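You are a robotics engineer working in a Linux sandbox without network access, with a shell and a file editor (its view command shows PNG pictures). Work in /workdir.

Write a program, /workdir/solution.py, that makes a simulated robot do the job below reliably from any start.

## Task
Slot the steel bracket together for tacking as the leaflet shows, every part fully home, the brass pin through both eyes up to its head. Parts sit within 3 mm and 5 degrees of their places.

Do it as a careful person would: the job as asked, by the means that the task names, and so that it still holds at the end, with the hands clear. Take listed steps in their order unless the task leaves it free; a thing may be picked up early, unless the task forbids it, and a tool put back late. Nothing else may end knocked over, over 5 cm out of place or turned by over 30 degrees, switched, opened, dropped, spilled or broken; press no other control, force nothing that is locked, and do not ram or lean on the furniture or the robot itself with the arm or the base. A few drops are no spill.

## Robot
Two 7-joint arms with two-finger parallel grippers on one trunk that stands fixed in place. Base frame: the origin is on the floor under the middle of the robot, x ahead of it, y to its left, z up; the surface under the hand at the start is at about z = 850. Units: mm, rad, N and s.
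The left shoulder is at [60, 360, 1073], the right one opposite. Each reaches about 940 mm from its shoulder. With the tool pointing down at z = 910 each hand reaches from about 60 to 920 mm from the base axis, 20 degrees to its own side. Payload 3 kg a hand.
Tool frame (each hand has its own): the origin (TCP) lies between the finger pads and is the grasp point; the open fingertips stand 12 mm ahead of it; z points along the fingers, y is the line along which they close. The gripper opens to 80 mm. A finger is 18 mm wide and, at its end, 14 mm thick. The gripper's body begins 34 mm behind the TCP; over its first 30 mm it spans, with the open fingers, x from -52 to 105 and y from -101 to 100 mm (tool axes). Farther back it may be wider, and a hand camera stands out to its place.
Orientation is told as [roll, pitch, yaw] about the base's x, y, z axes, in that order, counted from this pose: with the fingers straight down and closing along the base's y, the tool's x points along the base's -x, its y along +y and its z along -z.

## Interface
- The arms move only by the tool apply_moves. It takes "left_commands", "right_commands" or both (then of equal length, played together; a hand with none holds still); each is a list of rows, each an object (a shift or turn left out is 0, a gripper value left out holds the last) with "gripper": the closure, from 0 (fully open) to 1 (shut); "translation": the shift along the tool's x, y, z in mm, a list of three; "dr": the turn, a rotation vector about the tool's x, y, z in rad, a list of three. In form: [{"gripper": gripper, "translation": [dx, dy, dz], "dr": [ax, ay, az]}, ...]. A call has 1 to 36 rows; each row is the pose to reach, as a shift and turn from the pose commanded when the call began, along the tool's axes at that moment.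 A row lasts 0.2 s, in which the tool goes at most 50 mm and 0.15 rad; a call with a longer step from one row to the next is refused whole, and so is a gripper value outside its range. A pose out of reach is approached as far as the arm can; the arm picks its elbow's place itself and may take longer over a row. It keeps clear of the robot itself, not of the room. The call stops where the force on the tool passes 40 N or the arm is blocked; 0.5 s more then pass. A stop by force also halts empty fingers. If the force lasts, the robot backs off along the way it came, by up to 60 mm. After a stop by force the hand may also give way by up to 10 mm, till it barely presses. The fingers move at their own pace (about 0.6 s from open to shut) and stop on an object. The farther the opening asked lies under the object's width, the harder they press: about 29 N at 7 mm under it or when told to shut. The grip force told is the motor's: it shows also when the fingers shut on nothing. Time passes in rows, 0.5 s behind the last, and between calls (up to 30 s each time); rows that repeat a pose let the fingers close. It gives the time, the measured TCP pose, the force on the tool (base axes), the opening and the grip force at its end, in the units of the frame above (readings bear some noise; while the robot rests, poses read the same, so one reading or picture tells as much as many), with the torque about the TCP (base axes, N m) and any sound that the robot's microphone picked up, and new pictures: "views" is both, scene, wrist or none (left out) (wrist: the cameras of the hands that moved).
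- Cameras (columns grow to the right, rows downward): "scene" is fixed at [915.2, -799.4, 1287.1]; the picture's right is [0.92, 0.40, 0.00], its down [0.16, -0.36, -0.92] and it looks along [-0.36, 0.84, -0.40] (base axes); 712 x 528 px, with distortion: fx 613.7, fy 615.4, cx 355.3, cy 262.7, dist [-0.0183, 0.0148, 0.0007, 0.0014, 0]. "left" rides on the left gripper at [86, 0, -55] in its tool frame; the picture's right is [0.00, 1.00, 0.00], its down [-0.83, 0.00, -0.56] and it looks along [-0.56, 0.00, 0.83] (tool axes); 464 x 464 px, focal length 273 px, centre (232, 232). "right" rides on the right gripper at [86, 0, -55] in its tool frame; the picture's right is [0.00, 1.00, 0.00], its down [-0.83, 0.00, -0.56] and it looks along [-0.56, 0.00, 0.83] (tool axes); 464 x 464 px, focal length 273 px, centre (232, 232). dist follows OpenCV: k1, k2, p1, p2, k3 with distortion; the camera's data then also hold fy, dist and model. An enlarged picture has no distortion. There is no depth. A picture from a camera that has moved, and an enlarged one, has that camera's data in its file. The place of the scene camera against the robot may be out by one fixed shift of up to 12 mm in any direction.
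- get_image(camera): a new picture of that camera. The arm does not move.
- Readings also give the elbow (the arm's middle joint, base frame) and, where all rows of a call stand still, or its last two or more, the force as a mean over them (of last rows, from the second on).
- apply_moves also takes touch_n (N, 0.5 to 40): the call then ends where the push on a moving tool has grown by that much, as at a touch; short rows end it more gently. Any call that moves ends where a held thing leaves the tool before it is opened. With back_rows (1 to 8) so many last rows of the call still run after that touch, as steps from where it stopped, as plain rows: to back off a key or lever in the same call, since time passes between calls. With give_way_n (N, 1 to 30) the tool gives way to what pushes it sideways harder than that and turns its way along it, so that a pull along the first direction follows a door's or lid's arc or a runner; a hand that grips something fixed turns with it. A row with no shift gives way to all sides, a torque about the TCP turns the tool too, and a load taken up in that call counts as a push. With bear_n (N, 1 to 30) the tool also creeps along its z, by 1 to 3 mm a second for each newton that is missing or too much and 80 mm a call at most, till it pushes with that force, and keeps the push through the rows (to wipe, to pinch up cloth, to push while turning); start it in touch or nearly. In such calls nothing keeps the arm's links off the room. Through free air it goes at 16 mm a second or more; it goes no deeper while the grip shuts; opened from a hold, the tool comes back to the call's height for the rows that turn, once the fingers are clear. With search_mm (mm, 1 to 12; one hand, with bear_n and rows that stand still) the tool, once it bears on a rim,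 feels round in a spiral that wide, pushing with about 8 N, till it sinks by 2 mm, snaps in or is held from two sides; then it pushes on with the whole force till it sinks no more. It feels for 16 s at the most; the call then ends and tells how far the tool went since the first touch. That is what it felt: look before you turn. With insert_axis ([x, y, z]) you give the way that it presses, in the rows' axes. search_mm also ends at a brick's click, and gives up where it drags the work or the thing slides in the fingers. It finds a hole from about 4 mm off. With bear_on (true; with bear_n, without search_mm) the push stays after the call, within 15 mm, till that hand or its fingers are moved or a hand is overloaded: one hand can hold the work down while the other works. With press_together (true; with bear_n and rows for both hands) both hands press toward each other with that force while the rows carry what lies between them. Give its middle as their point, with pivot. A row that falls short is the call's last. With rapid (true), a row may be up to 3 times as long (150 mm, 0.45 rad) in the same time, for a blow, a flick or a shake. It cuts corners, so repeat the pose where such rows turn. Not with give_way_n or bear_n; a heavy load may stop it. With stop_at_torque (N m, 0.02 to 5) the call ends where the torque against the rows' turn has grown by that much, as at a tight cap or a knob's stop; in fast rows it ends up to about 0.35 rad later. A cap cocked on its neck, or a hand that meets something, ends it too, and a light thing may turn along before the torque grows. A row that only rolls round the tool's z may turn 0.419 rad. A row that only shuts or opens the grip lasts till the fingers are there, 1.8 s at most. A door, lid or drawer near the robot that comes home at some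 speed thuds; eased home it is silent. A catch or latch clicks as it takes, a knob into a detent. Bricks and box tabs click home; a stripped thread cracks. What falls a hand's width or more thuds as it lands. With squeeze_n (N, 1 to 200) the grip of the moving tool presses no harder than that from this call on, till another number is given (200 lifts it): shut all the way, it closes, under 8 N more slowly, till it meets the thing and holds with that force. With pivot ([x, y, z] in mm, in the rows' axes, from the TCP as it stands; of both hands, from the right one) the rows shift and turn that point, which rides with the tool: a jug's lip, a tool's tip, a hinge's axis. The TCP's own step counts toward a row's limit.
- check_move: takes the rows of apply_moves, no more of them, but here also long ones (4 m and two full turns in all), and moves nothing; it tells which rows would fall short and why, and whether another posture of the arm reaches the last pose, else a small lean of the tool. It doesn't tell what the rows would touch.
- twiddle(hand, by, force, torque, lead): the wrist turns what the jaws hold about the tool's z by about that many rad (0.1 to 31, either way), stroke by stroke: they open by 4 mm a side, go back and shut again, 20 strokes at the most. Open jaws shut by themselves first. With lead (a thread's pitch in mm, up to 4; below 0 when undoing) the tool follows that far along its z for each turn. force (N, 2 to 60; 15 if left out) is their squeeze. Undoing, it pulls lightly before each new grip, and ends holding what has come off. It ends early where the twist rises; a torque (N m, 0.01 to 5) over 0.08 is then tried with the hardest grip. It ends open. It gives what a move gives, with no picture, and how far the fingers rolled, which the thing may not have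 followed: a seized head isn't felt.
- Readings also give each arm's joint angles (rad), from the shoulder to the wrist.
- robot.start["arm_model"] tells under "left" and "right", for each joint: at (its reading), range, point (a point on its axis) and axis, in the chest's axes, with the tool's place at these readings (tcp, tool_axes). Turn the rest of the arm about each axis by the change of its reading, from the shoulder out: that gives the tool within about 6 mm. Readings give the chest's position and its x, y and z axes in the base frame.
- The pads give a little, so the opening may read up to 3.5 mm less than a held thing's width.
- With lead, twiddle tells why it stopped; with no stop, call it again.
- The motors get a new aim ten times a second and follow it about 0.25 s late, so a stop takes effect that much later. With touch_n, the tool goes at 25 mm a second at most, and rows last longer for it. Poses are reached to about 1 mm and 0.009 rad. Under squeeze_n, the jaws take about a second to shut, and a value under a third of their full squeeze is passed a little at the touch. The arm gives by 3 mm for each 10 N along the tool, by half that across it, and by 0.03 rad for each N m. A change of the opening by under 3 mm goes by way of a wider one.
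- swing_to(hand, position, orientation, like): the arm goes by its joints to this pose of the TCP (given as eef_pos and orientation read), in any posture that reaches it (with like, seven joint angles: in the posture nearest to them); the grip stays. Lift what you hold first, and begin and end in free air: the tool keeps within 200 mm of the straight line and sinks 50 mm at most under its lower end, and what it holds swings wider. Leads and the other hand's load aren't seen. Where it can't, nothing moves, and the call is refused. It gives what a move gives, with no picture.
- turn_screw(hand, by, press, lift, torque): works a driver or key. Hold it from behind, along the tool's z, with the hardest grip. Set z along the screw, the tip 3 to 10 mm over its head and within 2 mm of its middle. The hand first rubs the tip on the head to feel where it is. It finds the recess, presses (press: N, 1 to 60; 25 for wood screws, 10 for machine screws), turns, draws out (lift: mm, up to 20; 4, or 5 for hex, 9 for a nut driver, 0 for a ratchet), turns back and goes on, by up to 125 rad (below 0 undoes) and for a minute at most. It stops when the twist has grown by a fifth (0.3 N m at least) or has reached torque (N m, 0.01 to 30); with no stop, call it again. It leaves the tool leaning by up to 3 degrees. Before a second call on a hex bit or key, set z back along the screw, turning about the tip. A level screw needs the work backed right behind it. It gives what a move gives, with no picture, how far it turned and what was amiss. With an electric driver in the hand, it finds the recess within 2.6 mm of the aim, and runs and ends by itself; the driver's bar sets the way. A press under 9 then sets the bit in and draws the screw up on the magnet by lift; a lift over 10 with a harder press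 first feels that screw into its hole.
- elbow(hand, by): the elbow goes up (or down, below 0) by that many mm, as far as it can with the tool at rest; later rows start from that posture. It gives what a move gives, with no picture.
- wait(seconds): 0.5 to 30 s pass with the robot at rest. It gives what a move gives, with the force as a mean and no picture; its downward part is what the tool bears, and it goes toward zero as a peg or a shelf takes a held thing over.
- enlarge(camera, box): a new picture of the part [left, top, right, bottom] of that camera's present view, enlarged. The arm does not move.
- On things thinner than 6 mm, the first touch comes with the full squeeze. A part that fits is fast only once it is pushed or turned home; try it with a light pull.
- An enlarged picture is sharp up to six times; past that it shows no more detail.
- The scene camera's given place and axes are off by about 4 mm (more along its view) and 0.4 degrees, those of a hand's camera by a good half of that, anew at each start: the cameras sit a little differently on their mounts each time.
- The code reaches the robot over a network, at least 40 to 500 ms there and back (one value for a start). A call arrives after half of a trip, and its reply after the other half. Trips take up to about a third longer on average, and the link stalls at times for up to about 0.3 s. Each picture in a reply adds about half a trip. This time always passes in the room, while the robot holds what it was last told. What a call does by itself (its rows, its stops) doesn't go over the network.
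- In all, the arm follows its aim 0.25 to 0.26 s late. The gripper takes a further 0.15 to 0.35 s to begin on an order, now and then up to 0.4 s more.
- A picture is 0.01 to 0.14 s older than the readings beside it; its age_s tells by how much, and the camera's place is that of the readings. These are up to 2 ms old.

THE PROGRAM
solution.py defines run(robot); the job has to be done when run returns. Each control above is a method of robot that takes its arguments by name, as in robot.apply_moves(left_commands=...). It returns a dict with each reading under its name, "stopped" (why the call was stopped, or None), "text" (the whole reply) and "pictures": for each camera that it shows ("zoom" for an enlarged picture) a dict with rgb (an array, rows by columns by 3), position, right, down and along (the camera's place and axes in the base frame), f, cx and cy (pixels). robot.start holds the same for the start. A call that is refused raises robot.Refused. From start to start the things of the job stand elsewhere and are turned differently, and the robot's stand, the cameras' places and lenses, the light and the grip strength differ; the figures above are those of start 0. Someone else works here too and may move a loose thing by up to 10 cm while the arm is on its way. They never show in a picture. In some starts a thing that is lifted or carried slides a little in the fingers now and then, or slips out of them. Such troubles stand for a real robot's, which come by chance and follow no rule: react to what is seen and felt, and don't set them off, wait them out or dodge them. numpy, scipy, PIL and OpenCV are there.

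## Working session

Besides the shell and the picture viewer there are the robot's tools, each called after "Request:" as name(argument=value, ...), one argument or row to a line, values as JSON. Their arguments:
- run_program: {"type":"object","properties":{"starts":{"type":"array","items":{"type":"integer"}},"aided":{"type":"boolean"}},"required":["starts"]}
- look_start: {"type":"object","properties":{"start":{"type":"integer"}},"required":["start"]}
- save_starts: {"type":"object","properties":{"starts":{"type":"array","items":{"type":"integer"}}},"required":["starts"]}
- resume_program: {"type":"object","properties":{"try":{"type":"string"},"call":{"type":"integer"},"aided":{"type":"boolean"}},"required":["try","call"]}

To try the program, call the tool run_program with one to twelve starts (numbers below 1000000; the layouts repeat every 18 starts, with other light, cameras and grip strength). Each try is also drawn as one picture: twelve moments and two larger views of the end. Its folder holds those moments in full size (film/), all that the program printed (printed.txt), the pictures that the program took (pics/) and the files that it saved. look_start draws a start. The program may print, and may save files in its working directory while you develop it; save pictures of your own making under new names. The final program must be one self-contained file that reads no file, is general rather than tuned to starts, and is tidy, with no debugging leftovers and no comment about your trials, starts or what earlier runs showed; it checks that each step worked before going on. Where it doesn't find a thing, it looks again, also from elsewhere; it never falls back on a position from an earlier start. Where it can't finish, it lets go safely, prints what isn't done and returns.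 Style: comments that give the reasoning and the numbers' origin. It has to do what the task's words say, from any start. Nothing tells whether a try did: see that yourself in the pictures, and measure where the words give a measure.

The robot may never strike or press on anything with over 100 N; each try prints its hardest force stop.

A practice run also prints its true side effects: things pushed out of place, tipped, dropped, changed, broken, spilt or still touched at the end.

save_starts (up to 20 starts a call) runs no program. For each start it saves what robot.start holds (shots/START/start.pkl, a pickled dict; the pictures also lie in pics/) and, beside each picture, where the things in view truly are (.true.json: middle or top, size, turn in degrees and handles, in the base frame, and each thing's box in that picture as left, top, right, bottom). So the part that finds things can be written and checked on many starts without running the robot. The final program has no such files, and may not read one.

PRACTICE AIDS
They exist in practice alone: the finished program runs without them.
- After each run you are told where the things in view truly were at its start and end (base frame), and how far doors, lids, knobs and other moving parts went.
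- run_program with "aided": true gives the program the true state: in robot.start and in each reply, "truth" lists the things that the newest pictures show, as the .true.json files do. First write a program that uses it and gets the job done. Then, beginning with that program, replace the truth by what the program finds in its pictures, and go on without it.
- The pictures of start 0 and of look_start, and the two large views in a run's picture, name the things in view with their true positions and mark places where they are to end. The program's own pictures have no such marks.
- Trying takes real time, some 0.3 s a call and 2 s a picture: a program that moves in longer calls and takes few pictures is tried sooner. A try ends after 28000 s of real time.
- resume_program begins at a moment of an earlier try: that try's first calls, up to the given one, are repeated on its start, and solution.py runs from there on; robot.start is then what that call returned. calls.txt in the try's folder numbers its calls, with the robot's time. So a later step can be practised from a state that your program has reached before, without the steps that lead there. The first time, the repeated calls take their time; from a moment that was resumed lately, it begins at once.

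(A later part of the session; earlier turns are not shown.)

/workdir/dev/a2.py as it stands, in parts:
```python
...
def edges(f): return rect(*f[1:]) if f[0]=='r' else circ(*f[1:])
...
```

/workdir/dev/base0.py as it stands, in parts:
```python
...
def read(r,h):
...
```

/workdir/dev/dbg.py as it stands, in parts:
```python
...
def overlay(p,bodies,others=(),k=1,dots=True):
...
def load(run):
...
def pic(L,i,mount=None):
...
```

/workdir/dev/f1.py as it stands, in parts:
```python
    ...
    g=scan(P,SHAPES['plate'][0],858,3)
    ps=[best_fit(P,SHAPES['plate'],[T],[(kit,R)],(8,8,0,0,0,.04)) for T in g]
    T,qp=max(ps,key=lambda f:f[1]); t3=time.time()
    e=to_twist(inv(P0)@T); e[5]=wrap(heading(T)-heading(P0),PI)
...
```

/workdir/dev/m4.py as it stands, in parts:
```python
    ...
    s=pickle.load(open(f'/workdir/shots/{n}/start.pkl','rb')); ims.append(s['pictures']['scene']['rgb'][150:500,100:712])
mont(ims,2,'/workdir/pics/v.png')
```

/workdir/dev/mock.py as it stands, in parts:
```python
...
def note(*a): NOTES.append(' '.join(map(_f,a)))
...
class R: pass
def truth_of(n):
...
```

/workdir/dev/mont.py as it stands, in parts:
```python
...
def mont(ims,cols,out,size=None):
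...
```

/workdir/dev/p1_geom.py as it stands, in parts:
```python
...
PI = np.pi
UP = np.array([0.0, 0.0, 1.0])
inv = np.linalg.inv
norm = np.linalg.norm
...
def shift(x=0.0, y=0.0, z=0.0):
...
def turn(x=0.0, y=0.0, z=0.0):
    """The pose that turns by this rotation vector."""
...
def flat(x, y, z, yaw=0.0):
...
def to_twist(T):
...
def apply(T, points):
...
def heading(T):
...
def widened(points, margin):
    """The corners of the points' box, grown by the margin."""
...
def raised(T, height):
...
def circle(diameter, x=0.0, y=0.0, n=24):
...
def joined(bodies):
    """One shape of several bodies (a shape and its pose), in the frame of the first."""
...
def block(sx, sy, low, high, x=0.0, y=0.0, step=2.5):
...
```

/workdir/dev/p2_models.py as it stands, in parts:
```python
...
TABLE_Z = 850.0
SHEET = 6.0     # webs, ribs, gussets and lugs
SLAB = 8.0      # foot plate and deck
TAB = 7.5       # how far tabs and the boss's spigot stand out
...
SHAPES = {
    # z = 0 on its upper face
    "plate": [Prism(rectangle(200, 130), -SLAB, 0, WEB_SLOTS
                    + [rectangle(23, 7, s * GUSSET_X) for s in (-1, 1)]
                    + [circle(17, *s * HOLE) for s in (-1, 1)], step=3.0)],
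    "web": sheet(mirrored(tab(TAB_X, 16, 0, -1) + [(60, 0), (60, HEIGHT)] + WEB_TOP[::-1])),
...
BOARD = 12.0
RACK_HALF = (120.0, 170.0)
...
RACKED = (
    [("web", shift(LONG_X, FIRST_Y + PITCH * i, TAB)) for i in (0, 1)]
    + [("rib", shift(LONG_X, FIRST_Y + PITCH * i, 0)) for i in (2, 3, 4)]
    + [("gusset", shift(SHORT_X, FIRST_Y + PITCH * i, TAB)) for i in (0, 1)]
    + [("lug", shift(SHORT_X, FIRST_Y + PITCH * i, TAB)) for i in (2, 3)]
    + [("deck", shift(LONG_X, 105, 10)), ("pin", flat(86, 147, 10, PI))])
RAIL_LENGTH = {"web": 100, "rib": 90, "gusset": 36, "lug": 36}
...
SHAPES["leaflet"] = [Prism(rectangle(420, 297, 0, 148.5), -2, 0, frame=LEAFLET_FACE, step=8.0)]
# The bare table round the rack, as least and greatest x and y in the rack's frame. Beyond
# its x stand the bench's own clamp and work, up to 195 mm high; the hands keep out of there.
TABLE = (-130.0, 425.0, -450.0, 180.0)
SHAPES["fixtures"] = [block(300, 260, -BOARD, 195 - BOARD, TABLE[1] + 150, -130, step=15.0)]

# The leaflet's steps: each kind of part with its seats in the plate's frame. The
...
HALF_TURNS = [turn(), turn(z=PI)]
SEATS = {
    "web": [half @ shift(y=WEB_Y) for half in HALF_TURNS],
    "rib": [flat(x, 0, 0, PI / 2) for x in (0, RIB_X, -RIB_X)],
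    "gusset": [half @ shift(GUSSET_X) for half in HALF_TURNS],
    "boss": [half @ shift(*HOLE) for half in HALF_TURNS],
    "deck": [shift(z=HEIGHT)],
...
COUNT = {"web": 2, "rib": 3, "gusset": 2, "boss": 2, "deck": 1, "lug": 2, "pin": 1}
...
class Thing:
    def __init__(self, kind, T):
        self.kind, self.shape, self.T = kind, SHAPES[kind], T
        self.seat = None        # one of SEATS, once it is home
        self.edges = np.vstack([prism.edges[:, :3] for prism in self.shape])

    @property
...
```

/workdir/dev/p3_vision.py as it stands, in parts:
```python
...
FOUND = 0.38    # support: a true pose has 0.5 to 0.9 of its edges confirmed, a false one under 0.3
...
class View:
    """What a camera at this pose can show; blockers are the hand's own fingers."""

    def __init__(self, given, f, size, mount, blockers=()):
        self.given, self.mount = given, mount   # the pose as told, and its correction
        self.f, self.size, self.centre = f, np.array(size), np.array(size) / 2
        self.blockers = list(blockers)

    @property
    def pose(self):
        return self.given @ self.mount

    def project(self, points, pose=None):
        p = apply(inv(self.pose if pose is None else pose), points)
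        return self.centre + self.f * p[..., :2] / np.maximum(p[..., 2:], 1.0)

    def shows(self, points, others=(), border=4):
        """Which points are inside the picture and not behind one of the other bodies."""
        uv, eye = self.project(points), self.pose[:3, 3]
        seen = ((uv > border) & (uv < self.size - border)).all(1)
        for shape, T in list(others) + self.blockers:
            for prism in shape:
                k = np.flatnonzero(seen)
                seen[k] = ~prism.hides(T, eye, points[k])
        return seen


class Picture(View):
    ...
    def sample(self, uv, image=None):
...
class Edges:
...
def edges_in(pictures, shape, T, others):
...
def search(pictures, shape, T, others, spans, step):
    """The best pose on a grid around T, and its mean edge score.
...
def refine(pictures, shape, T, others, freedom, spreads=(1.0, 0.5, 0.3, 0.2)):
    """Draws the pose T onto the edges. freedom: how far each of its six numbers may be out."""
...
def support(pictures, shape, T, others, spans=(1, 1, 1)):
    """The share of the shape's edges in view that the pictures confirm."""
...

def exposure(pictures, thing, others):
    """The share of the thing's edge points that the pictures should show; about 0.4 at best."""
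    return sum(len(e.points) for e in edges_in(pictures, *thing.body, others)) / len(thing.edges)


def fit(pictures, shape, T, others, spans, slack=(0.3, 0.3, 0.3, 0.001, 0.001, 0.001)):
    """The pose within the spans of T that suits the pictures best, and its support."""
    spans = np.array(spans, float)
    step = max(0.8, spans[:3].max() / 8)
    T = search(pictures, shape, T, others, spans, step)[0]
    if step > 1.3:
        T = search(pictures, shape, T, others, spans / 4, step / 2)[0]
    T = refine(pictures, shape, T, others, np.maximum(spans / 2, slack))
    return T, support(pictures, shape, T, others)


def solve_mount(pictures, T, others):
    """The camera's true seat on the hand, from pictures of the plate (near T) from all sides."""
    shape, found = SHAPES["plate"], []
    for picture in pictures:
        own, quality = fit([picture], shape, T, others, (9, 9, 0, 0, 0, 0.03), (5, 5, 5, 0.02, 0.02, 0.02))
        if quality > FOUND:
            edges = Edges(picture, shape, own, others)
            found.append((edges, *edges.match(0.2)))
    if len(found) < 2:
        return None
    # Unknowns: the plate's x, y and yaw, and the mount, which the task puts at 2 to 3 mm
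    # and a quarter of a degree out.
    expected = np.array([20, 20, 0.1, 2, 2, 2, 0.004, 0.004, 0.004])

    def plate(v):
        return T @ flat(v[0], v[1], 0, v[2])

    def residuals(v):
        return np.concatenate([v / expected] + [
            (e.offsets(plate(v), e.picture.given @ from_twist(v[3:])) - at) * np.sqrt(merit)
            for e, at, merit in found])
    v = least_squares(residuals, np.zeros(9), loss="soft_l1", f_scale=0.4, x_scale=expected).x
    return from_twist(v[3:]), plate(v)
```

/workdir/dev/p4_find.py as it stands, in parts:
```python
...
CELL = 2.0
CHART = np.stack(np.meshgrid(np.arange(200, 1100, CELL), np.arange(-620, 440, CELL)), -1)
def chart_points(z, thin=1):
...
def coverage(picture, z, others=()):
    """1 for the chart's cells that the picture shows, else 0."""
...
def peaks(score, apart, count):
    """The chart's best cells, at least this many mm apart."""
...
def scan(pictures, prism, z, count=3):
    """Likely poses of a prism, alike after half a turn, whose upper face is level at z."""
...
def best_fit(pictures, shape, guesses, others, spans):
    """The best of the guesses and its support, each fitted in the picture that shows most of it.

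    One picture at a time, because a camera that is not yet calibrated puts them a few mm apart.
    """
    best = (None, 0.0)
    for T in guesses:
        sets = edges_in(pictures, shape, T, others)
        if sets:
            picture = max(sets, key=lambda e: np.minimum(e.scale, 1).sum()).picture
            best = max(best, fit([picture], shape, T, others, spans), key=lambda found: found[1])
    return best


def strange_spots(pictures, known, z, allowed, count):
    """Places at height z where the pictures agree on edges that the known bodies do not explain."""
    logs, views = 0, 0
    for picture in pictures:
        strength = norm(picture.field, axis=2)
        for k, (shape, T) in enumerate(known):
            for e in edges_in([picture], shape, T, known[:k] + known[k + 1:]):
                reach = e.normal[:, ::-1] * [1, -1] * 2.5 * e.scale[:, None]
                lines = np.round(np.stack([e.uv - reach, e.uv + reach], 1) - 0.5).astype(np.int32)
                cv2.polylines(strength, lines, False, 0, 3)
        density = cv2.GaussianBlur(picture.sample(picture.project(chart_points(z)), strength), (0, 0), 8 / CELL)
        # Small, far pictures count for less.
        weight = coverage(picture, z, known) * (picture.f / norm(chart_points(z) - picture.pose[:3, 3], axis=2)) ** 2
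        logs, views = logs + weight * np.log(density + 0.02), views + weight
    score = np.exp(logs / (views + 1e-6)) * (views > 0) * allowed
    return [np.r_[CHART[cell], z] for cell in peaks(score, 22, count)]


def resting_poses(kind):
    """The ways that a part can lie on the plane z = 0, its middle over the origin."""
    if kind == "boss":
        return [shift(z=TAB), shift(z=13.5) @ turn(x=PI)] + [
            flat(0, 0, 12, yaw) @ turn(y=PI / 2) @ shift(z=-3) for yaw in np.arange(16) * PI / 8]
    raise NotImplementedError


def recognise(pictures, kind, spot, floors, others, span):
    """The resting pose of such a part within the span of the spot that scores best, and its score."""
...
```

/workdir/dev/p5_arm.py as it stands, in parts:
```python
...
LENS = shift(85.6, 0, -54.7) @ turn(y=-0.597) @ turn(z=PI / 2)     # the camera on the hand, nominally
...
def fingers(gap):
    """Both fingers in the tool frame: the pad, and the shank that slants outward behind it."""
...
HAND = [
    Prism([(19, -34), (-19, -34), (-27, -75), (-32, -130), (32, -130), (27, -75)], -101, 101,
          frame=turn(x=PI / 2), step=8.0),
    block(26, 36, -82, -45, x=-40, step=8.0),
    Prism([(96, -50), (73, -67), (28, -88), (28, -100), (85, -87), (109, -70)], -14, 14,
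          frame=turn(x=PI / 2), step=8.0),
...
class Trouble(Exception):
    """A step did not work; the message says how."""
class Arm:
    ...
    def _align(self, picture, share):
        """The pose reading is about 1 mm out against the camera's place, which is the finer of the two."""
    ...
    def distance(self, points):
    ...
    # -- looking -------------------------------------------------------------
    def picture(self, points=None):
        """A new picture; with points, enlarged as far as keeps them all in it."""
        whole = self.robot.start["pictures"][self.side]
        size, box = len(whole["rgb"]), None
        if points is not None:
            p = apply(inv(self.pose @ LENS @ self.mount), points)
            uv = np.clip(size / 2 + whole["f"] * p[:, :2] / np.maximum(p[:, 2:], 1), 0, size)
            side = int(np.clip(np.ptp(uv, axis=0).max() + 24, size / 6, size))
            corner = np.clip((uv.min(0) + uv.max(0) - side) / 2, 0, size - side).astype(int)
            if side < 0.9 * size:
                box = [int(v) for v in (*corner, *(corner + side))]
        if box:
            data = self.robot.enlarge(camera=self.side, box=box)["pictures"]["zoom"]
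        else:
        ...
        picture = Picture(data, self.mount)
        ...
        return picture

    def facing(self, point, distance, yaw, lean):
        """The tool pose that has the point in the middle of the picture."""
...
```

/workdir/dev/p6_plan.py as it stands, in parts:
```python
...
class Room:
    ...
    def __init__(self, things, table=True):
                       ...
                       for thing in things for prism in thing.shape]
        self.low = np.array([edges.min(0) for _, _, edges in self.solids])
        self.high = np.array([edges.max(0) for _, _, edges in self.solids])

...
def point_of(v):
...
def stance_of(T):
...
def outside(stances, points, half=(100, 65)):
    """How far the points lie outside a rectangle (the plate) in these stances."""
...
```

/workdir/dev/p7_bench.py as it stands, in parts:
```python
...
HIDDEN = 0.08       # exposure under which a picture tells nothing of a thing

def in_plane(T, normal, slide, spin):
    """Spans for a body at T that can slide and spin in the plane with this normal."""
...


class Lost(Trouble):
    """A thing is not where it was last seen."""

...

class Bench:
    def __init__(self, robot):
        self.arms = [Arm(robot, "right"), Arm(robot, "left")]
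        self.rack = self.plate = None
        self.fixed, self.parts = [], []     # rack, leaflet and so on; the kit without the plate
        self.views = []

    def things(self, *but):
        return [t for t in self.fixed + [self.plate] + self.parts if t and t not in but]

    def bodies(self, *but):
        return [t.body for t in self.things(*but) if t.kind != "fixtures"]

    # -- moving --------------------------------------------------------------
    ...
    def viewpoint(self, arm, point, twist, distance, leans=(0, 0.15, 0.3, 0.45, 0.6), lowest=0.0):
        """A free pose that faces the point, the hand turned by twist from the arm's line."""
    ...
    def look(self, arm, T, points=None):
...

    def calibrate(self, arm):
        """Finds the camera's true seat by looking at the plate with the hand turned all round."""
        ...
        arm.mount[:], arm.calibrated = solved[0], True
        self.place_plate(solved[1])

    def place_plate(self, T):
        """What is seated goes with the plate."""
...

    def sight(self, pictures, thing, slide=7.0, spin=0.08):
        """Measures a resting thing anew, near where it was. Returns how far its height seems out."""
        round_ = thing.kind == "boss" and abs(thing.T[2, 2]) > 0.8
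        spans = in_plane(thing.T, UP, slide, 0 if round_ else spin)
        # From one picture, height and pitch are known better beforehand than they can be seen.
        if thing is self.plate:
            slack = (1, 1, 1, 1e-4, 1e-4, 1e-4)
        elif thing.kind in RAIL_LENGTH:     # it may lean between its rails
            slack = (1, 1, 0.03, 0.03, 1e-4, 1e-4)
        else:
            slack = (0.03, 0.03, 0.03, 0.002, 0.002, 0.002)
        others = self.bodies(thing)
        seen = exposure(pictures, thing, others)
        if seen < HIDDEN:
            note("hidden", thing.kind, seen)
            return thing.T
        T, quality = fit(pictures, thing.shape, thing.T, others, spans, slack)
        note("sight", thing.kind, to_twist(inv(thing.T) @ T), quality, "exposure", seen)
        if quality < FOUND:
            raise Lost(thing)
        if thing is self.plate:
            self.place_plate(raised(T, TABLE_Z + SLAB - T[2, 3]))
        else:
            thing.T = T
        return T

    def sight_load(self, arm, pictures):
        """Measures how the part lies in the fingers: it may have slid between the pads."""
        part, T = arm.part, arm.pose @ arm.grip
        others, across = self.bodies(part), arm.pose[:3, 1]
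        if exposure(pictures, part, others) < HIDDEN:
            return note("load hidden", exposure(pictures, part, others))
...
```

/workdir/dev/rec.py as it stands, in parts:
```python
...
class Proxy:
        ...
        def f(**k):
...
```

```bash
cd /workdir/dev; python3 - <<'E'
s=open('p4_find.py').read()
s=s.replace('''            best = max(best, fit([picture], shape, T, others, spans), key=lambda found: found[1])
''','''            T, quality = fit([picture], shape, T, others, spans)
            # A guess that is mostly hidden is easily confirmed by the edges of what hides it.
            best = max(best, (T, quality * min(1, 5 * exposure([picture], shape, T, others))), key=lambda f: f[1])
''')
open('p4_find.py','w').write(s)
s=open('p3_vision.py').read()
s=s.replace('''def exposure(pictures, thing, others):
    """The share of the thing's edge points that the pictures should show; about 0.4 at best."""
    return sum(len(e.points) for e in edges_in(pictures, *thing.body, others)) / len(thing.edges)
''','''def exposure(views, shape, T, others):
    """The share of the shape's edge points that the views should show; about 0.4 at best."""
    return sum(len(e.points) for e in edges_in(views, shape, T, others)) / sum(len(p.edges) for p in shape)
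''')
open('p3_vision.py','w').write(s)
s=open('p7_bench.py').read()
s=s.replace("exposure(pictures, thing, others)","exposure(pictures, *thing.body, others)").replace("exposure(pictures, part, others)","exposure(pictures, *part.body, others)")
open('p7_bench.py','w').write(s)
E
python3 f1.py 2>&1 | cut -c1-100
cat > f2.py <<'E'
from dbg import *
import time
from mock import truth_of
S=pickle.load(open('surv.pkl','rb')); F=pickle.load(open('found.pkl','rb'))
for n in eval(sys.argv[1]):
    t0=time.time(); P=[pic(S[n],i,np.eye(4)) for i in range(5)]; R,T,Lf=F[n]
    known=[(SHAPES['rack'],R),(SHAPES['plate'],T),(SHAPES['leaflet'],Lf)]+[(SHAPES[k],R@t) for k,t in RACKED]
    loc=apply(inv(R),chart_points(862)); ok=(loc[...,0]>-140)&(loc[...,0]<440)&(loc[...,1]>-460)&(loc[...,1]<300)
    l2=apply(inv(Lf),chart_points(862)); ok&=~((abs(l2[...,0])<215)&(l2[...,1]>-8))
    spots=strange_spots(P,known,870,ok,14); t1=time.time()
    B=[t for t in truth_of(n) if 'boss' in t['name']]; out=[]
    for sp in spots:
        z=np.array(point_of(sp)); floors=[850]*bool(outside(stance_of(T),z)>0 and outside(stance_of(R),z,RACK_HALF)>0)+[858]*bool(outside(stance_of(T),z)<10)+[862]*bool(outside(stance_of(R),z,RACK_HALF)<10)
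        near=sorted([p for p in P if p.shows(sp[None],known)[0]],key=lambda p:norm(p.pose[:3,3]-sp))[:1]
        Tb,sc=recognise(near,'boss',sp,floors,known,8)
        d=min(norm(sp[:2]-b['centre'][:2]) for b in B)
        out.append(('*%.0f/%.0f%s:'%(d,min(norm(apply(Tb,[0,0,3])[:2]-b['centre'][:2]) for b in B),'uli'[1-int(round(Tb[2,2]))]) if d<15 else '')+'%.2f'%sc)
    print(n,' '.join(out),np.round(np.diff([t0,t1,time.time()]),1),flush=True)
E
export OMP_NUM_THREADS=1; python3 f2.py "[0,1,2,3,4]" > /tmp/a.txt 2>&1 & python3 f2.py "[7,8,9,12,16]" > /tmp/b.txt 2>&1; wait; cat /tmp/a.txt /tmp/b.txt
```

```text
0 rack [-0.22 -0.05 -0.  ] [0.25 0.69 0.3  0.25] plate [ 2.88 -4.15  0.  ] [0.79 0.58 0.31] leaf [18
1 rack [-0.78 -1.25 -0.  ] [0.22 0.58 0.28 0.32] plate [ 0.6   1.71 -0.02] [0.76 0.   0.  ] leaf [18
2 rack [5.64 1.52 0.  ] [0.26 0.64 0.32 0.28] plate [2.48 4.29 0.01] [0.88 0.   0.  ] leaf [167.41 2
3 rack [-0.94 -1.62 -0.  ] [0.22 0.48 0.19 0.41] plate [-257.36 -273.68    1.53] [0.8  0.44 0.83] le
4 rack [-3.68  1.91  0.  ] [0.2  0.5  0.27 0.21] plate [0.11 1.37 0.  ] [0.73 0.   0.13] leaf [175.8
7 rack [-0.56 -0.89 -0.  ] [0.24 0.67 0.25 0.45] plate [-1.14 -1.13  0.  ] [0.85 0.39 0.18] leaf [17
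8 rack [-0.93 -2.12 -0.  ] [0.25 0.56 0.3  0.33] plate [ 0.49 -2.9  -0.  ] [0.86 0.   0.5 ] leaf [17
9 rack [0.93 0.52 0.  ] [0.28 0.53 0.28 0.26] plate [ 0.81  0.02 -0.01] [0.79 0.3  0.  ] leaf [224.3
12 rack [ 1.49 -1.09  0.  ] [0.26 0.56 0.27 0.25] plate [ 0.28 -0.34 -0.  ] [0.77 0.56 0.  ] leaf [1
16 rack [-0.09  0.12 -0.  ] [0.28 0.49 0.27 0.27] plate [-1.93  0.25  0.01] [0.83 0.   0.31] leaf [1
0 0.22 0.27 0.35 0.13 0.36 0.15 0.38 0.25 0.37 0.33 0.29 0.26 0.18 0.28 [2.3 2.1]
1 *1/1u:0.67 *2/2u:0.65 0.25 0.39 0.34 0.40 0.29 0.36 0.29 0.08 0.09 0.13 0.29 0.15 [2.3 2.2]
2 0.30 0.37 0.25 0.28 0.40 0.18 0.14 0.31 0.05 *4/5u:0.72 0.39 0.39 0.15 0.33 [2.2 2. ]
3 0.06 *4/3u:0.76 *3/2u:0.71 0.33 0.35 0.28 0.22 0.22 0.05 0.21 0.23 0.16 0.24 0.25 [2.3 2.3]
4 0.14 *4/4u:0.82 0.49 *4/4u:0.54 0.52 0.16 0.19 0.48 0.46 0.17 0.09 0.16 0.37 0.28 [2.2 2. ]
7 0.31 0.29 0.11 0.14 0.44 0.26 *2/2u:0.78 0.45 0.11 0.39 0.34 *1/2u:0.54 0.15 0.22 [2.2 2.3]
8 0.28 *4/3u:0.66 0.35 0.31 0.27 0.24 0.05 0.24 0.22 0.33 *1/3u:0.60 0.17 0.20 0.24 [2.1 2.2]
9 *6/3u:0.43 0.30 0.36 0.31 0.29 0.24 0.10 0.22 0.45 0.31 0.42 0.22 0.25 0.24 [2.2 2.1]
12 0.27 0.14 0.19 0.29 0.30 0.14 0.25 0.30 0.22 0.30 0.14 0.11 0.21 0.18 [2.1 2.2]
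16 0.26 *3/1u:0.43 0.02 0.40 0.37 0.31 *2/1u:0.65 0.26 0.26 0.20 0.26 0.21 0.25 0.25 [2.2 2.1]
```

```bash
cd /workdir/dev; cat > f3.py <<'E'
from dbg import *
import dbg
from mock import truth_of
S=pickle.load(open('surv.pkl','rb')); F=pickle.load(open('found.pkl','rb'))
ims=[]
keep=[]
old=dbg.peaks
def pk(score,a,c): keep.append(score); return old(score,a,c)
dbg.peaks=pk
for n in (0,12):
    P=[pic(S[n],i,np.eye(4)) for i in range(5)]; R,T,Lf=F[n]
    known=[(SHAPES['rack'],R),(SHAPES['plate'],T),(SHAPES['leaflet'],Lf)]+[(SHAPES[k],R@t) for k,t in RACKED]
    loc=apply(inv(R),chart_points(862)); ok=(loc[...,0]>-140)&(loc[...,0]<440)&(loc[...,1]>-460)&(loc[...,1]<300)
    strange_spots(P,known,870,ok,14)
    im=np.dstack([np.clip(keep[-1]*1000,0,255).astype(np.uint8)]*3).copy()
    for b in truth_of(n):
        if 'boss' in b['name']: cv2.circle(im,(int((b['centre'][0]-200)/2),int((b['centre'][1]+620)/2)),12,(255,0,0))
    ims.append(im)
P=[pic(S[3],i,np.eye(4)) for i in range(5)]; R,T,Lf=F[3]
sets=edges_in(P,SHAPES['plate'],T,[(SHAPES['rack'],R)]); p=max(sets,key=lambda e: np.minimum(e.scale, 1).sum()).picture
ims.append(overlay(p,[(SHAPES['plate'],T)],[(SHAPES['rack'],R)]))
mont(ims,3,'/workdir/pics/v.png')
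E
python3 f3.py
```

```text
(no output)
```

View /workdir/pics/v.png

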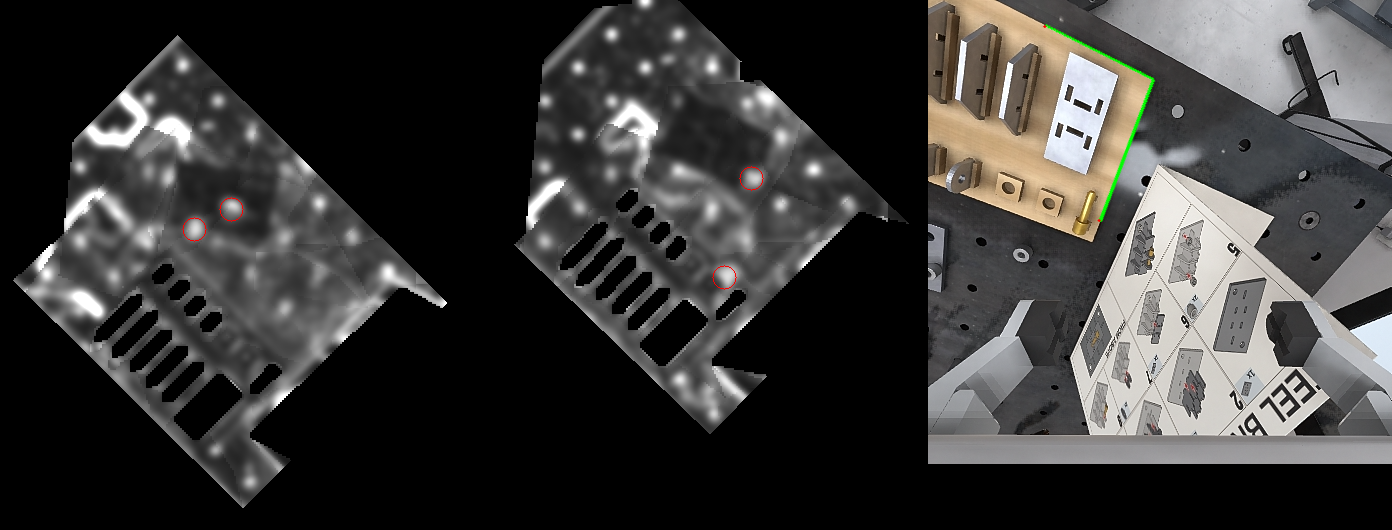

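```bash
cd /workdir/dev; python3 - <<'E'
s=open('p4_find.py').read()
a=s.index('def strange_spots'); b=s.index('def resting_poses')
s=s[:a]+'''def strange_spots(pictures, known, z, allowed, count):
    """Places at height z where the pictures agree on a bright knot of edges that no known body explains."""
    logs, views = 0, 0
    for picture in pictures:
        # Reflections are blurred, so they hold little fine detail.
        grey = picture.image.mean(2)
        detail = cv2.GaussianBlur(np.abs(grey - cv2.GaussianBlur(grey, (0, 0), 1.2)), (0, 0), 1.0)
        field = picture.field * (detail / (detail + 3))[..., None]
        for k, (shape, T) in enumerate(known):
            for e in edges_in([picture], shape, T, known[:k] + known[k + 1:]):
                half = e.normal[:, ::-1] * [1, -1] * 2.5 * e.scale[:, None]
                cv2.polylines(field, np.stack([e.uv - half, e.uv + half], 1).astype(np.int32), False, (0, 0), 3)
        layers = picture.sample(picture.project(chart_points(z)), np.dstack([field, norm(field, axis=2), grey]))
        layers = cv2.GaussianBlur(layers, (0, 0), 8 / CELL)
        # Edges that all run one way cancel here.
        knot = (layers[..., 2] - norm(layers[..., :2], axis=2)) * layers[..., 3] / 255
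        # Far pictures count for less.
        weight = coverage(picture, z, known) / ((chart_points(z) - picture.pose[:3, 3]) ** 2).sum(2)
        logs, views = logs + weight * np.log(np.maximum(knot, 0) + 0.003), views + weight
    score = np.exp(logs / (views + 1e-12)) * (views > 0) * allowed
    return [np.r_[CHART[cell], z] for cell in peaks(score, 22, count)]


'''+s[b:]
open('p4_find.py','w').write(s)
s=open('f1.py').read()
s=s.replace("for T in g]\n    T,qp","for T in g if outside(stance_of(R),point_of(T[:2,3]),RACK_HALF)>40]\n    T,qp")
open('f1.py','w').write(s)
E
python3 f1.py 2>&1 | cut -c50-110 | tr '\n' ' '; echo
export OMP_NUM_THREADS=1; python3 f2.py "[0,1,2,3,4]" > /tmp/a.txt 2>&1 & python3 f2.py "[7,8,9,12,16]" > /tmp/b.txt 2>&1; wait; cat /tmp/a.txt /tmp/b.txt
```

```text
plate [ 2.88 -4.15  0.  ] [0.79 0.31] leaf [186.61 200.11   0 plate [ 0.6   1.71 -0.02] [0.76] leaf [184.95 212.84   0.  ]  te [2.48 4.29 0.01] [0.88] leaf [167.41 206.67   0.01] 0.59 0 plate [ 0.83 -1.85 -0.  ] [0.8] leaf [177.23 214.71  -0.02] 0 plate [0.11 1.37 0.  ] [0.73] leaf [175.8  203.99  -0.  ] 0.6 plate [-1.14 -1.13  0.  ] [0.85 0.39] leaf [175.68 228.67   0 plate [ 0.49 -2.9  -0.  ] [0.86 0.5 ] leaf [175.38 206.17   0 te [ 0.81  0.02 -0.01] [0.79 0.3 ] leaf [224.34 189.92   0.    plate [ 0.28 -0.34 -0.  ] [0.77] leaf [178.09 194.14   0.02]  plate [-1.93  0.25  0.01] [0.83] leaf [176.64 206.2    0.  ] 
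0 0.45 0.44 0.27 0.36 *7/2u:0.78 *9/5u:0.55 0.26 0.18 0.16 0.34 0.07 0.19 0.26 0.10 [2.3 2.3]
1 *1/0u:0.69 0.39 *4/2u:0.63 0.39 0.22 0.21 0.23 0.21 0.34 0.21 0.23 0.19 0.13 0.24 [2.7 2.9]
2 *2/5u:0.75 0.49 *6/6u:0.67 0.15 0.36 0.36 0.10 0.24 0.21 0.21 0.22 0.28 0.28 0.16 [2.5 2.2]
3 *5/3u:0.77 *4/3u:0.73 0.23 0.38 0.21 0.18 0.21 0.24 0.22 0.23 0.18 0.18 0.22 0.23 [2.5 2.3]
4 *4/4u:0.82 *8/4u:0.54 0.60 0.19 0.25 0.21 0.21 0.14 0.22 0.42 0.35 0.22 0.16 0.24 [2.7 3.3]
7 *1/3u:0.79 *2/2u:0.55 0.46 0.29 0.23 0.20 0.44 0.18 0.22 0.30 0.22 0.35 0.23 0.21 [2.4 2.1]
8 *2/2u:0.66 *1/3u:0.62 0.22 0.21 0.22 0.23 0.16 0.11 0.46 0.18 0.22 0.18 0.33 0.18 [2.5 2.5]
9 0.42 *8/3u:0.42 0.36 *7/1u:0.67 0.25 0.23 0.22 0.24 0.24 0.21 0.14 0.21 0.58 0.17 [2.5 2.6]
12 0.23 0.19 *9/3u:0.72 0.22 *5/2u:0.63 0.22 0.23 0.24 0.13 0.28 0.17 0.21 0.14 0.34 [2.4 2.4]
16 *4/1u:0.67 *0/3i:0.42 0.24 0.21 0.25 0.22 0.21 0.23 0.39 0.29 0.21 0.22 0.22 0.21 [2.5 2.3]
```

```bash
cd /workdir/dev; python3 - <<'E'
s=open('p4_find.py').read()
a=s.index('def strange_spots')
s=s[:a]+'''def knots(pictures, known, z):
    """Charts, at height z, of knots of edges that no known body explains, and of the brightness."""
    logs, views = 0, 1e-12
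    for picture in pictures:
        # Reflections are blurred, so they hold little fine detail.
        grey = picture.image.mean(2)
        detail = cv2.GaussianBlur(np.abs(grey - cv2.GaussianBlur(grey, (0, 0), 1.2)), (0, 0), 1.0)
        field = picture.field * (detail / (detail + 3))[..., None]
        for k, (shape, T) in enumerate(known):
            for e in edges_in([picture], shape, T, known[:k] + known[k + 1:]):
                half = e.normal[:, ::-1] * [1, -1] * 2.5 * e.scale[:, None]
                cv2.polylines(field, np.stack([e.uv - half, e.uv + half], 1).astype(np.int32), False, (0, 0), 3)
        layers = picture.sample(picture.project(chart_points(z)), np.dstack([field, norm(field, axis=2), grey]))
        layers = cv2.GaussianBlur(layers, (0, 0), 8 / CELL)
        # Edges that all run one way cancel here.
        knot = np.maximum(layers[..., 2] - norm(layers[..., :2], axis=2), 0)
        # The mean is a geometric one, so that the pictures have to agree. Far ones count for less.
        weight = coverage(picture, z, known) / ((chart_points(z) - picture.pose[:3, 3]) ** 2).sum(2)
        logs, views = logs + weight * np.log([knot + 0.005, layers[..., 3] / 255]), views + weight
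    return np.exp(logs / views) * (views > 1e-9)


def resting_poses(kind):
    """The ways that a part can lie on the plane z = 0 with its middle over the origin, each with
    the span of yaw that it stands for."""
    yaws = [turn(z=k * PI / 8) for k in range(16)]
    if kind == "boss":
        return [(shift(z=TAB), 0), (shift(z=13.5) @ turn(x=PI), 0)] + [
            (yaw @ shift(z=12) @ turn(y=PI / 2) @ shift(z=-3), 0) for yaw in yaws]
    if kind == "pin":   # on the rim of its head and the end of its shank
        return [(yaw @ shift(-13.5, 0, 10) @ turn(y=0.097), PI / 16) for yaw in yaws]
    if kind == "deck":
        return [(yaw, PI / 16) for yaw in yaws[:8]]
    return [(yaw @ shift(z=SHEET / 2) @ turn(x=side * PI / 2) @ shift(z=-22), PI / 16)
            for yaw in yaws for side in ((-1, 1) if kind == "gusset" else (1,))]


def recognise(pictures, kind, spot, floors, others):
    """The resting pose of such a part near the spot that suits the pictures best, and its support."""
    shape, found = SHAPES[kind], []
    span = max(11, 0.5 * max(norm(prism.half) for prism in shape))
    for floor, (pose, spin) in itertools.product(floors, resting_poses(kind)):
        T = shift(*spot[:2], floor) @ pose
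        found.append(search(pictures, shape, T, others, in_plane(T, UP, span, spin), span / 8))
    found.sort(key=lambda f: -f[1])
    # It may rest a little aslant, on the edge of something.
    return max((fit(pictures, shape, T, others, (2, 2, 2, 0, 0, 0), (1, 1, 1, 0.08, 0.08, 0.08)) for T, _ in found[:4]),
               key=lambda f: f[1])


'''
open('p4_find.py','w').write(s)

s=open('p3_vision.py').read()
a=s.index('def fit('); b=s.index('def solve_mount')
s=s[:a]+'''def fit(pictures, shape, T, others, spans, slack=(0.3, 0.3, 0.3, 0.001, 0.001, 0.001)):
    """The pose within the spans of T that suits the pictures best, and its support."""
    spans = np.array(spans, float)
    step = max(0.8, spans[:3].max() / 8)
    T = search(pictures, shape, T, others, spans, step)[0]
    if step > 1.3:
        T = search(pictures, shape, T, others, spans / 4, step / 2)[0]
    T = refine(pictures, shape, T, others, np.maximum(spans / 2, slack))
    return T, support(pictures, shape, T, others)


def in_plane(T, normal, slide, spin):
    """Spans for a body at T that can slide and spin in the plane with this normal."""
    along = np.abs(normal @ T[:3, :3])
    along = along == along.max()
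    return np.r_[~along * slide, along * spin]


'''+s[b:]
open('p3_vision.py','w').write(s)

s=open('p5_arm.py').read()
a=s.index('    def picture(self')
s=s[:a]+'''    def view(self, T):
        """What the camera would show with the tool at T."""
        whole = self.robot.start["pictures"][self.side]
        blockers = [(fingers(round(self.gap)) + HAND[:1], T)]
        if self.part:
            blockers.append((self.part.shape, T @ self.grip))
        return View(T @ LENS, whole["f"], np.shape(whole["rgb"])[1::-1], self.mount, blockers)

    def picture(self, points=None):
        """A new picture; with points, enlarged as far as keeps them all in it."""
        view, box = self.view(self.pose), None
        if points is not None:
            size = view.size.min()
            uv = np.clip(view.project(points), 0, size)
            side = int(np.clip(np.ptp(uv, axis=0).max() + 24, size / 6, size))
            corner = np.clip((uv.min(0) + uv.max(0) - side) / 2, 0, size - side).astype(int)
            if side < 0.9 * size:
                box = [int(v) for v in (*corner, *(corner + side))]
        if box:
            data = self.robot.enlarge(camera=self.side, box=box)["pictures"]["zoom"]
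        else:
            data = self.robot.get_image(camera=self.side)["pictures"][self.side]
        picture = Picture(data, self.mount)
        self._align(picture, 0.5)
        picture.blockers = self.view(self.pose).blockers[:1]
        return picture

'''+s[s.index('    def facing'):]
open('p5_arm.py','w').write(s)

s=open('p6_plan.py').read()
s=s.replace("self.low = np.array([edges.min(0) for _, _, edges in self.solids])","self.low = np.reshape([edges.min(0) for _, _, edges in self.solids], (-1, 3))").replace("self.high = np.array([edges.max(0) for _, _, edges in self.solids])","self.high = np.reshape([edges.max(0) for _, _, edges in self.solids], (-1, 3))")
open('p6_plan.py','w').write(s)

s=open('p2_models.py').read()
s=s.replace('''        self.seat = None        # one of SEATS, once it is home
''','''        self.seat = None        # one of SEATS, once it is home
        self.racked = False     # whether it stands in the rack
''')
s=s.replace('''    @property
    def place(self):''','''    @property
    def middle(self):
        return apply(self.T, (self.edges.min(0) + self.edges.max(0)) / 2)

    @property
    def place(self):''')
s=s.replace('''# The bare table round the rack, as least and greatest x and y in the rack's frame. Beyond
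# its x stand the bench's own clamp and work, up to 195 mm high; the hands keep out of there.
TABLE = (-130.0, 425.0, -450.0, 180.0)
SHAPES["fixtures"] = [block(300, 260, -BOARD, 195 - BOARD, TABLE[1] + 150, -130, step=15.0)]
''','''# The bare table, in the rack's frame: from its edges at this x and y to the leaflet, and to the
# bench's own clamp and work, which are up to 195 mm high. The hands keep out of there.
EDGE_X, EDGE_Y, FIXTURES_X = -130.0, -450.0, 425.0
SHAPES["fixtures"] = [block(300, 260, -BOARD, 195 - BOARD, FIXTURES_X + 150, -130, step=15.0)]
SHAPES["kit"] = joined([(SHAPES["rack"], np.eye(4))] + [(SHAPES[kind], T) for kind, T in RACKED])
''')
open('p2_models.py','w').write(s)

s=open('p7_bench.py').read()
a=s.index('def in_plane'); b=s.index('class Lost')
s=s[:a]+s[b:]
s=s.replace('''        self.rack = self.plate = None
        self.fixed, self.parts = [], []     # rack, leaflet and so on; the kit without the plate
        self.views = []

    def things(self, *but):
        return [t for t in self.fixed + [self.plate] + self.parts if t and t not in but]

    def bodies(self, *but):
        return [t.body for t in self.things(*but) if t.kind != "fixtures"]
''','''        self.rack = self.leaflet = self.fixtures = self.plate = None
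        self.parts = []         # the kit without the plate, as far as it is found
        self.clutter = None     # a chart of the table's holes and stains

    def things(self, *but):
        return [t for t in [self.rack, self.leaflet, self.fixtures, self.plate] + self.parts if t and t not in but]

    def bodies(self, *but):
        return [t.body for t in self.things(self.fixtures, *but)]

    def loose(self, kind=None):
        return [p for p in self.parts if p.seat is None and kind in (None, p.kind)]

    def seated(self, kind=None):
        return [p for p in self.parts if p.seat is not None and kind in (None, p.kind)]

    def carry(self, carrier, T):
        """Notes the rack's or the plate's new pose; what stands in it goes along."""
        for part in self.parts:
            if part.racked if carrier is self.rack else part.seat is not None:
                part.T = T @ inv(carrier.T) @ part.T
        carrier.T = T

    def to_tall_things(self, points):
        """How far points of the table are before the fixtures and before the leaflet."""
        bench, leaflet = stance_of(self.fixtures.T), stance_of(self.leaflet.T)
        return np.minimum(FIXTURES_X - ((points - bench[0]) / bench[1]).real,
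                          -((points - leaflet[0]) / leaflet[1]).imag)

    def to_edge(self, points):
        bench = stance_of(self.fixtures.T)
        local = (points - bench[0]) / bench[1]
        return np.minimum(local.real - EDGE_X, local.imag - EDGE_Y)

    def to_rack(self, points):
        return outside(stance_of(self.rack.T), points, RACK_HALF)

    def clearance(self, points):
        return np.min([self.to_rack(points), self.to_tall_things(points), self.to_edge(points)], axis=0)
''')
a=s.index('    def calibrate')
s=s[:a]+'''    def close_looks(self, thing, count, arms=None):
        """Enlarged pictures from the sides that show most of the thing."""
        options, others = [], self.bodies(thing, *(arm.part for arm in self.arms))
        for arm, twist in itertools.product(arms or self.arms, np.arange(-2, 5) * 0.75):
            T = self.viewpoint(arm, thing.middle, np.sign(arm.mid_twist) * twist, 170)
            if T is not None:
                seen = exposure([arm.view(T)], *thing.body, others) / np.sqrt(norm(T[:3, 3] - thing.middle))
                options.append((seen * (1 if arm.calibrated else 0.5), arm, twist, T))
        pictures = []
        while options and len(pictures) < count:
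            _, arm, twist, T = max(options, key=lambda option: option[0])
            options = [option for option in options if option[1] is arm and abs(option[2] - twist) > 1]
            self.calibrate(arm)
            pictures.append(self.look(arm, T, widened(thing.points, 25)))
        return pictures

'''+s[a:]
a=s.index('    def place_plate'); b=s.index('    def sight_load')
s=s[:a]+'''    def sight(self, pictures, thing, slide=7.0, spin=0.08):
        """Measures a resting thing anew, near where it was; None if the pictures do not show it."""
        others = self.bodies(thing)
        seen = exposure(pictures, *thing.body, others)
        if seen < (2 * HIDDEN if thing is self.plate else HIDDEN):
            return note("hidden", thing.kind, seen)
        round_ = thing.kind == "boss" and abs(thing.T[2, 2]) > 0.8
        spans = in_plane(thing.T, UP, slide, 0 if round_ else spin)
        # From one picture, height and pitch are known better beforehand than they can be seen.
        if thing in (self.plate, self.rack):
            slack = (1, 1, 1, 1e-4, 1e-4, 1e-4)
        elif thing.kind in RAIL_LENGTH and thing.T[2, 2] > 0.8:     # it may lean in its slot
            slack = (1, 1, 0.03, 0.03, 1e-4, 1e-4)
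        else:
            slack = (0.03, 0.03, 0.03, 0.002, 0.002, 0.002)
        # It is taken to have stayed unless it fits clearly better elsewhere.
        T = refine(pictures, *thing.body, others, np.maximum(spans / 7, slack))
        quality = support(pictures, thing.shape, T, others)
        moved = fit(pictures, *thing.body, others, spans, slack)
        if moved[1] > quality + 0.03:
            T, quality = moved
        note("sight", thing.kind, to_twist(inv(thing.T) @ T), quality, "exposure", seen)
        if quality < FOUND:
            raise Lost(thing)
        if thing in (self.plate, self.rack):
            self.carry(thing, raised(T, thing.T[2, 3] - T[2, 3]))
        else:
            thing.T = T
        return T

'''+s[b:]
s=s.replace("self.place_plate(solved[1])","self.carry(self.plate, solved[1])")
s=s.rstrip()+'''

    # -- finding -------------------------------------------------------------
    def sweep(self, round_):
        """Pictures of the whole table, from above all that stands on it; each round from other places."""
        aside, twist = 70 * np.exp(2.4j * round_) * (round_ > 0), 0.5 * np.sin(2.4 * round_)
        pictures = []
        for k, spot in ((1, 750 + 100j), (0, 560), (0, 620 - 300j), (0, 800 - 150j)):
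            arm, spot = self.arms[k], spot + aside
            T = self.viewpoint(arm, np.array([spot.real, spot.imag, TABLE_Z]), twist, 420,
                               (-0.3, -0.15, 0, 0.15), TABLE_Z + 290)
            if T is not None:
                pictures.append(self.look(arm, T))
                pictures[-1].blockers = arm.view(arm.pose).blockers
        return pictures

    def find_rack(self, pictures):
        spans = (8, 8, 0, 0, 0, 0.04)
        guesses = scan(pictures, SHAPES["rack"][0], TABLE_Z + BOARD, 2)
        shape = joined([t.body for t in [self.rack] + self.parts if t is self.rack or t.racked]
                       ) if self.rack else SHAPES["kit"]
        T, quality = best_fit(pictures, shape, [T @ half for T in guesses for half in HALF_TURNS], [], spans)
        note("rack", T[:2, 3], heading(T), quality)
        if quality < FOUND:
            raise Trouble("the rack is not to be seen")
        T[2, 3] = TABLE_Z + BOARD
        if self.rack:
            return self.carry(self.rack, T)
        # The leaflet stands behind the rack's far end.
        others = [(shape, T)]
        guess = search(pictures, SHAPES["leaflet"], T @ shift(190, 210, -BOARD), others, (90, 45, 0, 0, 0, 0.12), 4)[0]
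        leaflet, quality = fit(pictures, SHAPES["leaflet"], guess, others, spans)
        note("leaflet", to_twist(inv(T) @ leaflet), quality)
        if quality < FOUND - 0.1:
            raise Trouble("the leaflet is not to be seen")
        self.rack, self.leaflet, self.fixtures = Thing("rack", T), Thing("leaflet", leaflet), Thing("fixtures", T)
        self.parts = [Thing(kind, T @ slot) for kind, slot in RACKED]
        for part in self.parts:
            part.racked = True

    def find_plate(self, pictures):
        shape = joined([t.body for t in [self.plate] + self.seated()]) if self.plate else SHAPES["plate"]
        guesses = [T for T in scan(pictures, SHAPES["plate"][0], TABLE_Z + SLAB, 5)
                   if self.to_rack(point_of(T[:2, 3])) > 40][:3]
        if self.seated():
            guesses += [T @ HALF_TURNS[1] for T in guesses]
        others = self.bodies(self.plate, *self.seated(), *(arm.part for arm in self.arms))
        T, quality = best_fit(pictures, shape, guesses, others, (8, 8, 0, 0, 0, 0.04))
        note("plate", T is not None and T[:2, 3], quality)
        if quality < FOUND + 0.1:
            raise Trouble("the foot plate is not to be seen")
        self.plate = self.plate or Thing("plate", T)
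        self.carry(self.plate, flat(*T[:2, 3], TABLE_Z + SLAB, heading(T)))

    def missing(self):
        return [kind for kind, count in COUNT.items() for _ in range(count - sum(p.kind == kind for p in self.parts))]

    def find_strays(self, pictures):
        """Looks closely at each bright thing that is not accounted for, till all parts are."""
        known = self.bodies(*(arm.part for arm in self.arms))
        knot, bright = knots(pictures, known, TABLE_Z + (20 if "boss" in self.missing() else 10))
        cells = CHART[..., 0] + 1j * CHART[..., 1]
        beside_leaflet = np.abs(apply(inv(self.leaflet.T), chart_points(0))[..., 0]) > 210
        allowed = (self.to_edge(cells) > -10) & (self.to_tall_things(cells) > np.where(beside_leaflet, -100, 8))
        for cell in peaks(knot * bright * allowed, 22, 12):
            if not self.missing():
                break
            if any(p.shape[0].distance(p.T, np.r_[CHART[cell], p.middle[2]][None], 12)[0] < 12
                   for p in self.loose() if not p.racked):
                continue
            on_plate, on_rack = outside(stance_of(self.plate.T), cells[cell]), self.to_rack(cells[cell])
            floors = [TABLE_Z + height for height, there in (
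                (0, min(on_plate, on_rack) > -5), (SLAB, on_plate < 12), (BOARD, on_rack < 12)) if there]
            dummy = Thing("boss", shift(*CHART[cell], floors[-1] + TAB))
            if set(self.missing()) != {"boss"}:
                dummy.edges = widened(dummy.edges, np.array([35, 35, 0]))
            close = self.close_looks(dummy, 2)
            found = [(kind, *recognise(close, kind, CHART[cell], floors, self.bodies())) for kind in set(self.missing())]
            kind, T, quality = max(found, key=lambda f: f[2])
            note("stray", CHART[cell], len(close), kind, T[:3, 3], T[:3, 2], quality)
            if quality > FOUND + 0.07:
                self.parts.append(Thing(kind, T))
        if self.missing():
            raise Trouble(f"a {self.missing()[0]} is not to be seen")

    def survey(self):
        """Finds everything; whatever lies about loose is found anew."""
        held = [arm.part for arm in self.arms]
        self.parts = [p for p in self.parts if p.racked or p.seat is not None or p in held]
        for round_ in range(3):
            pictures = self.sweep(round_)
            try:
                self.find_rack(pictures)
                self.find_plate(pictures)
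                self.calibrate(self.arms[0])
                self.sight([p for p in pictures if p.mount is self.arms[0].mount], self.rack, 8, 0.03)
                self.clutter = knots(pictures, self.bodies(*held), TABLE_Z)[0]
                return self.find_strays(pictures)
            except Trouble as trouble:
                note("survey:", trouble)
                if round_ == 2:
                    raise


'''
open('p7_bench.py','w').write(s)
E
sed -n '/    def pick/,/    # -- making room/p' p8_job.py | wc -l
```

```text
106
```

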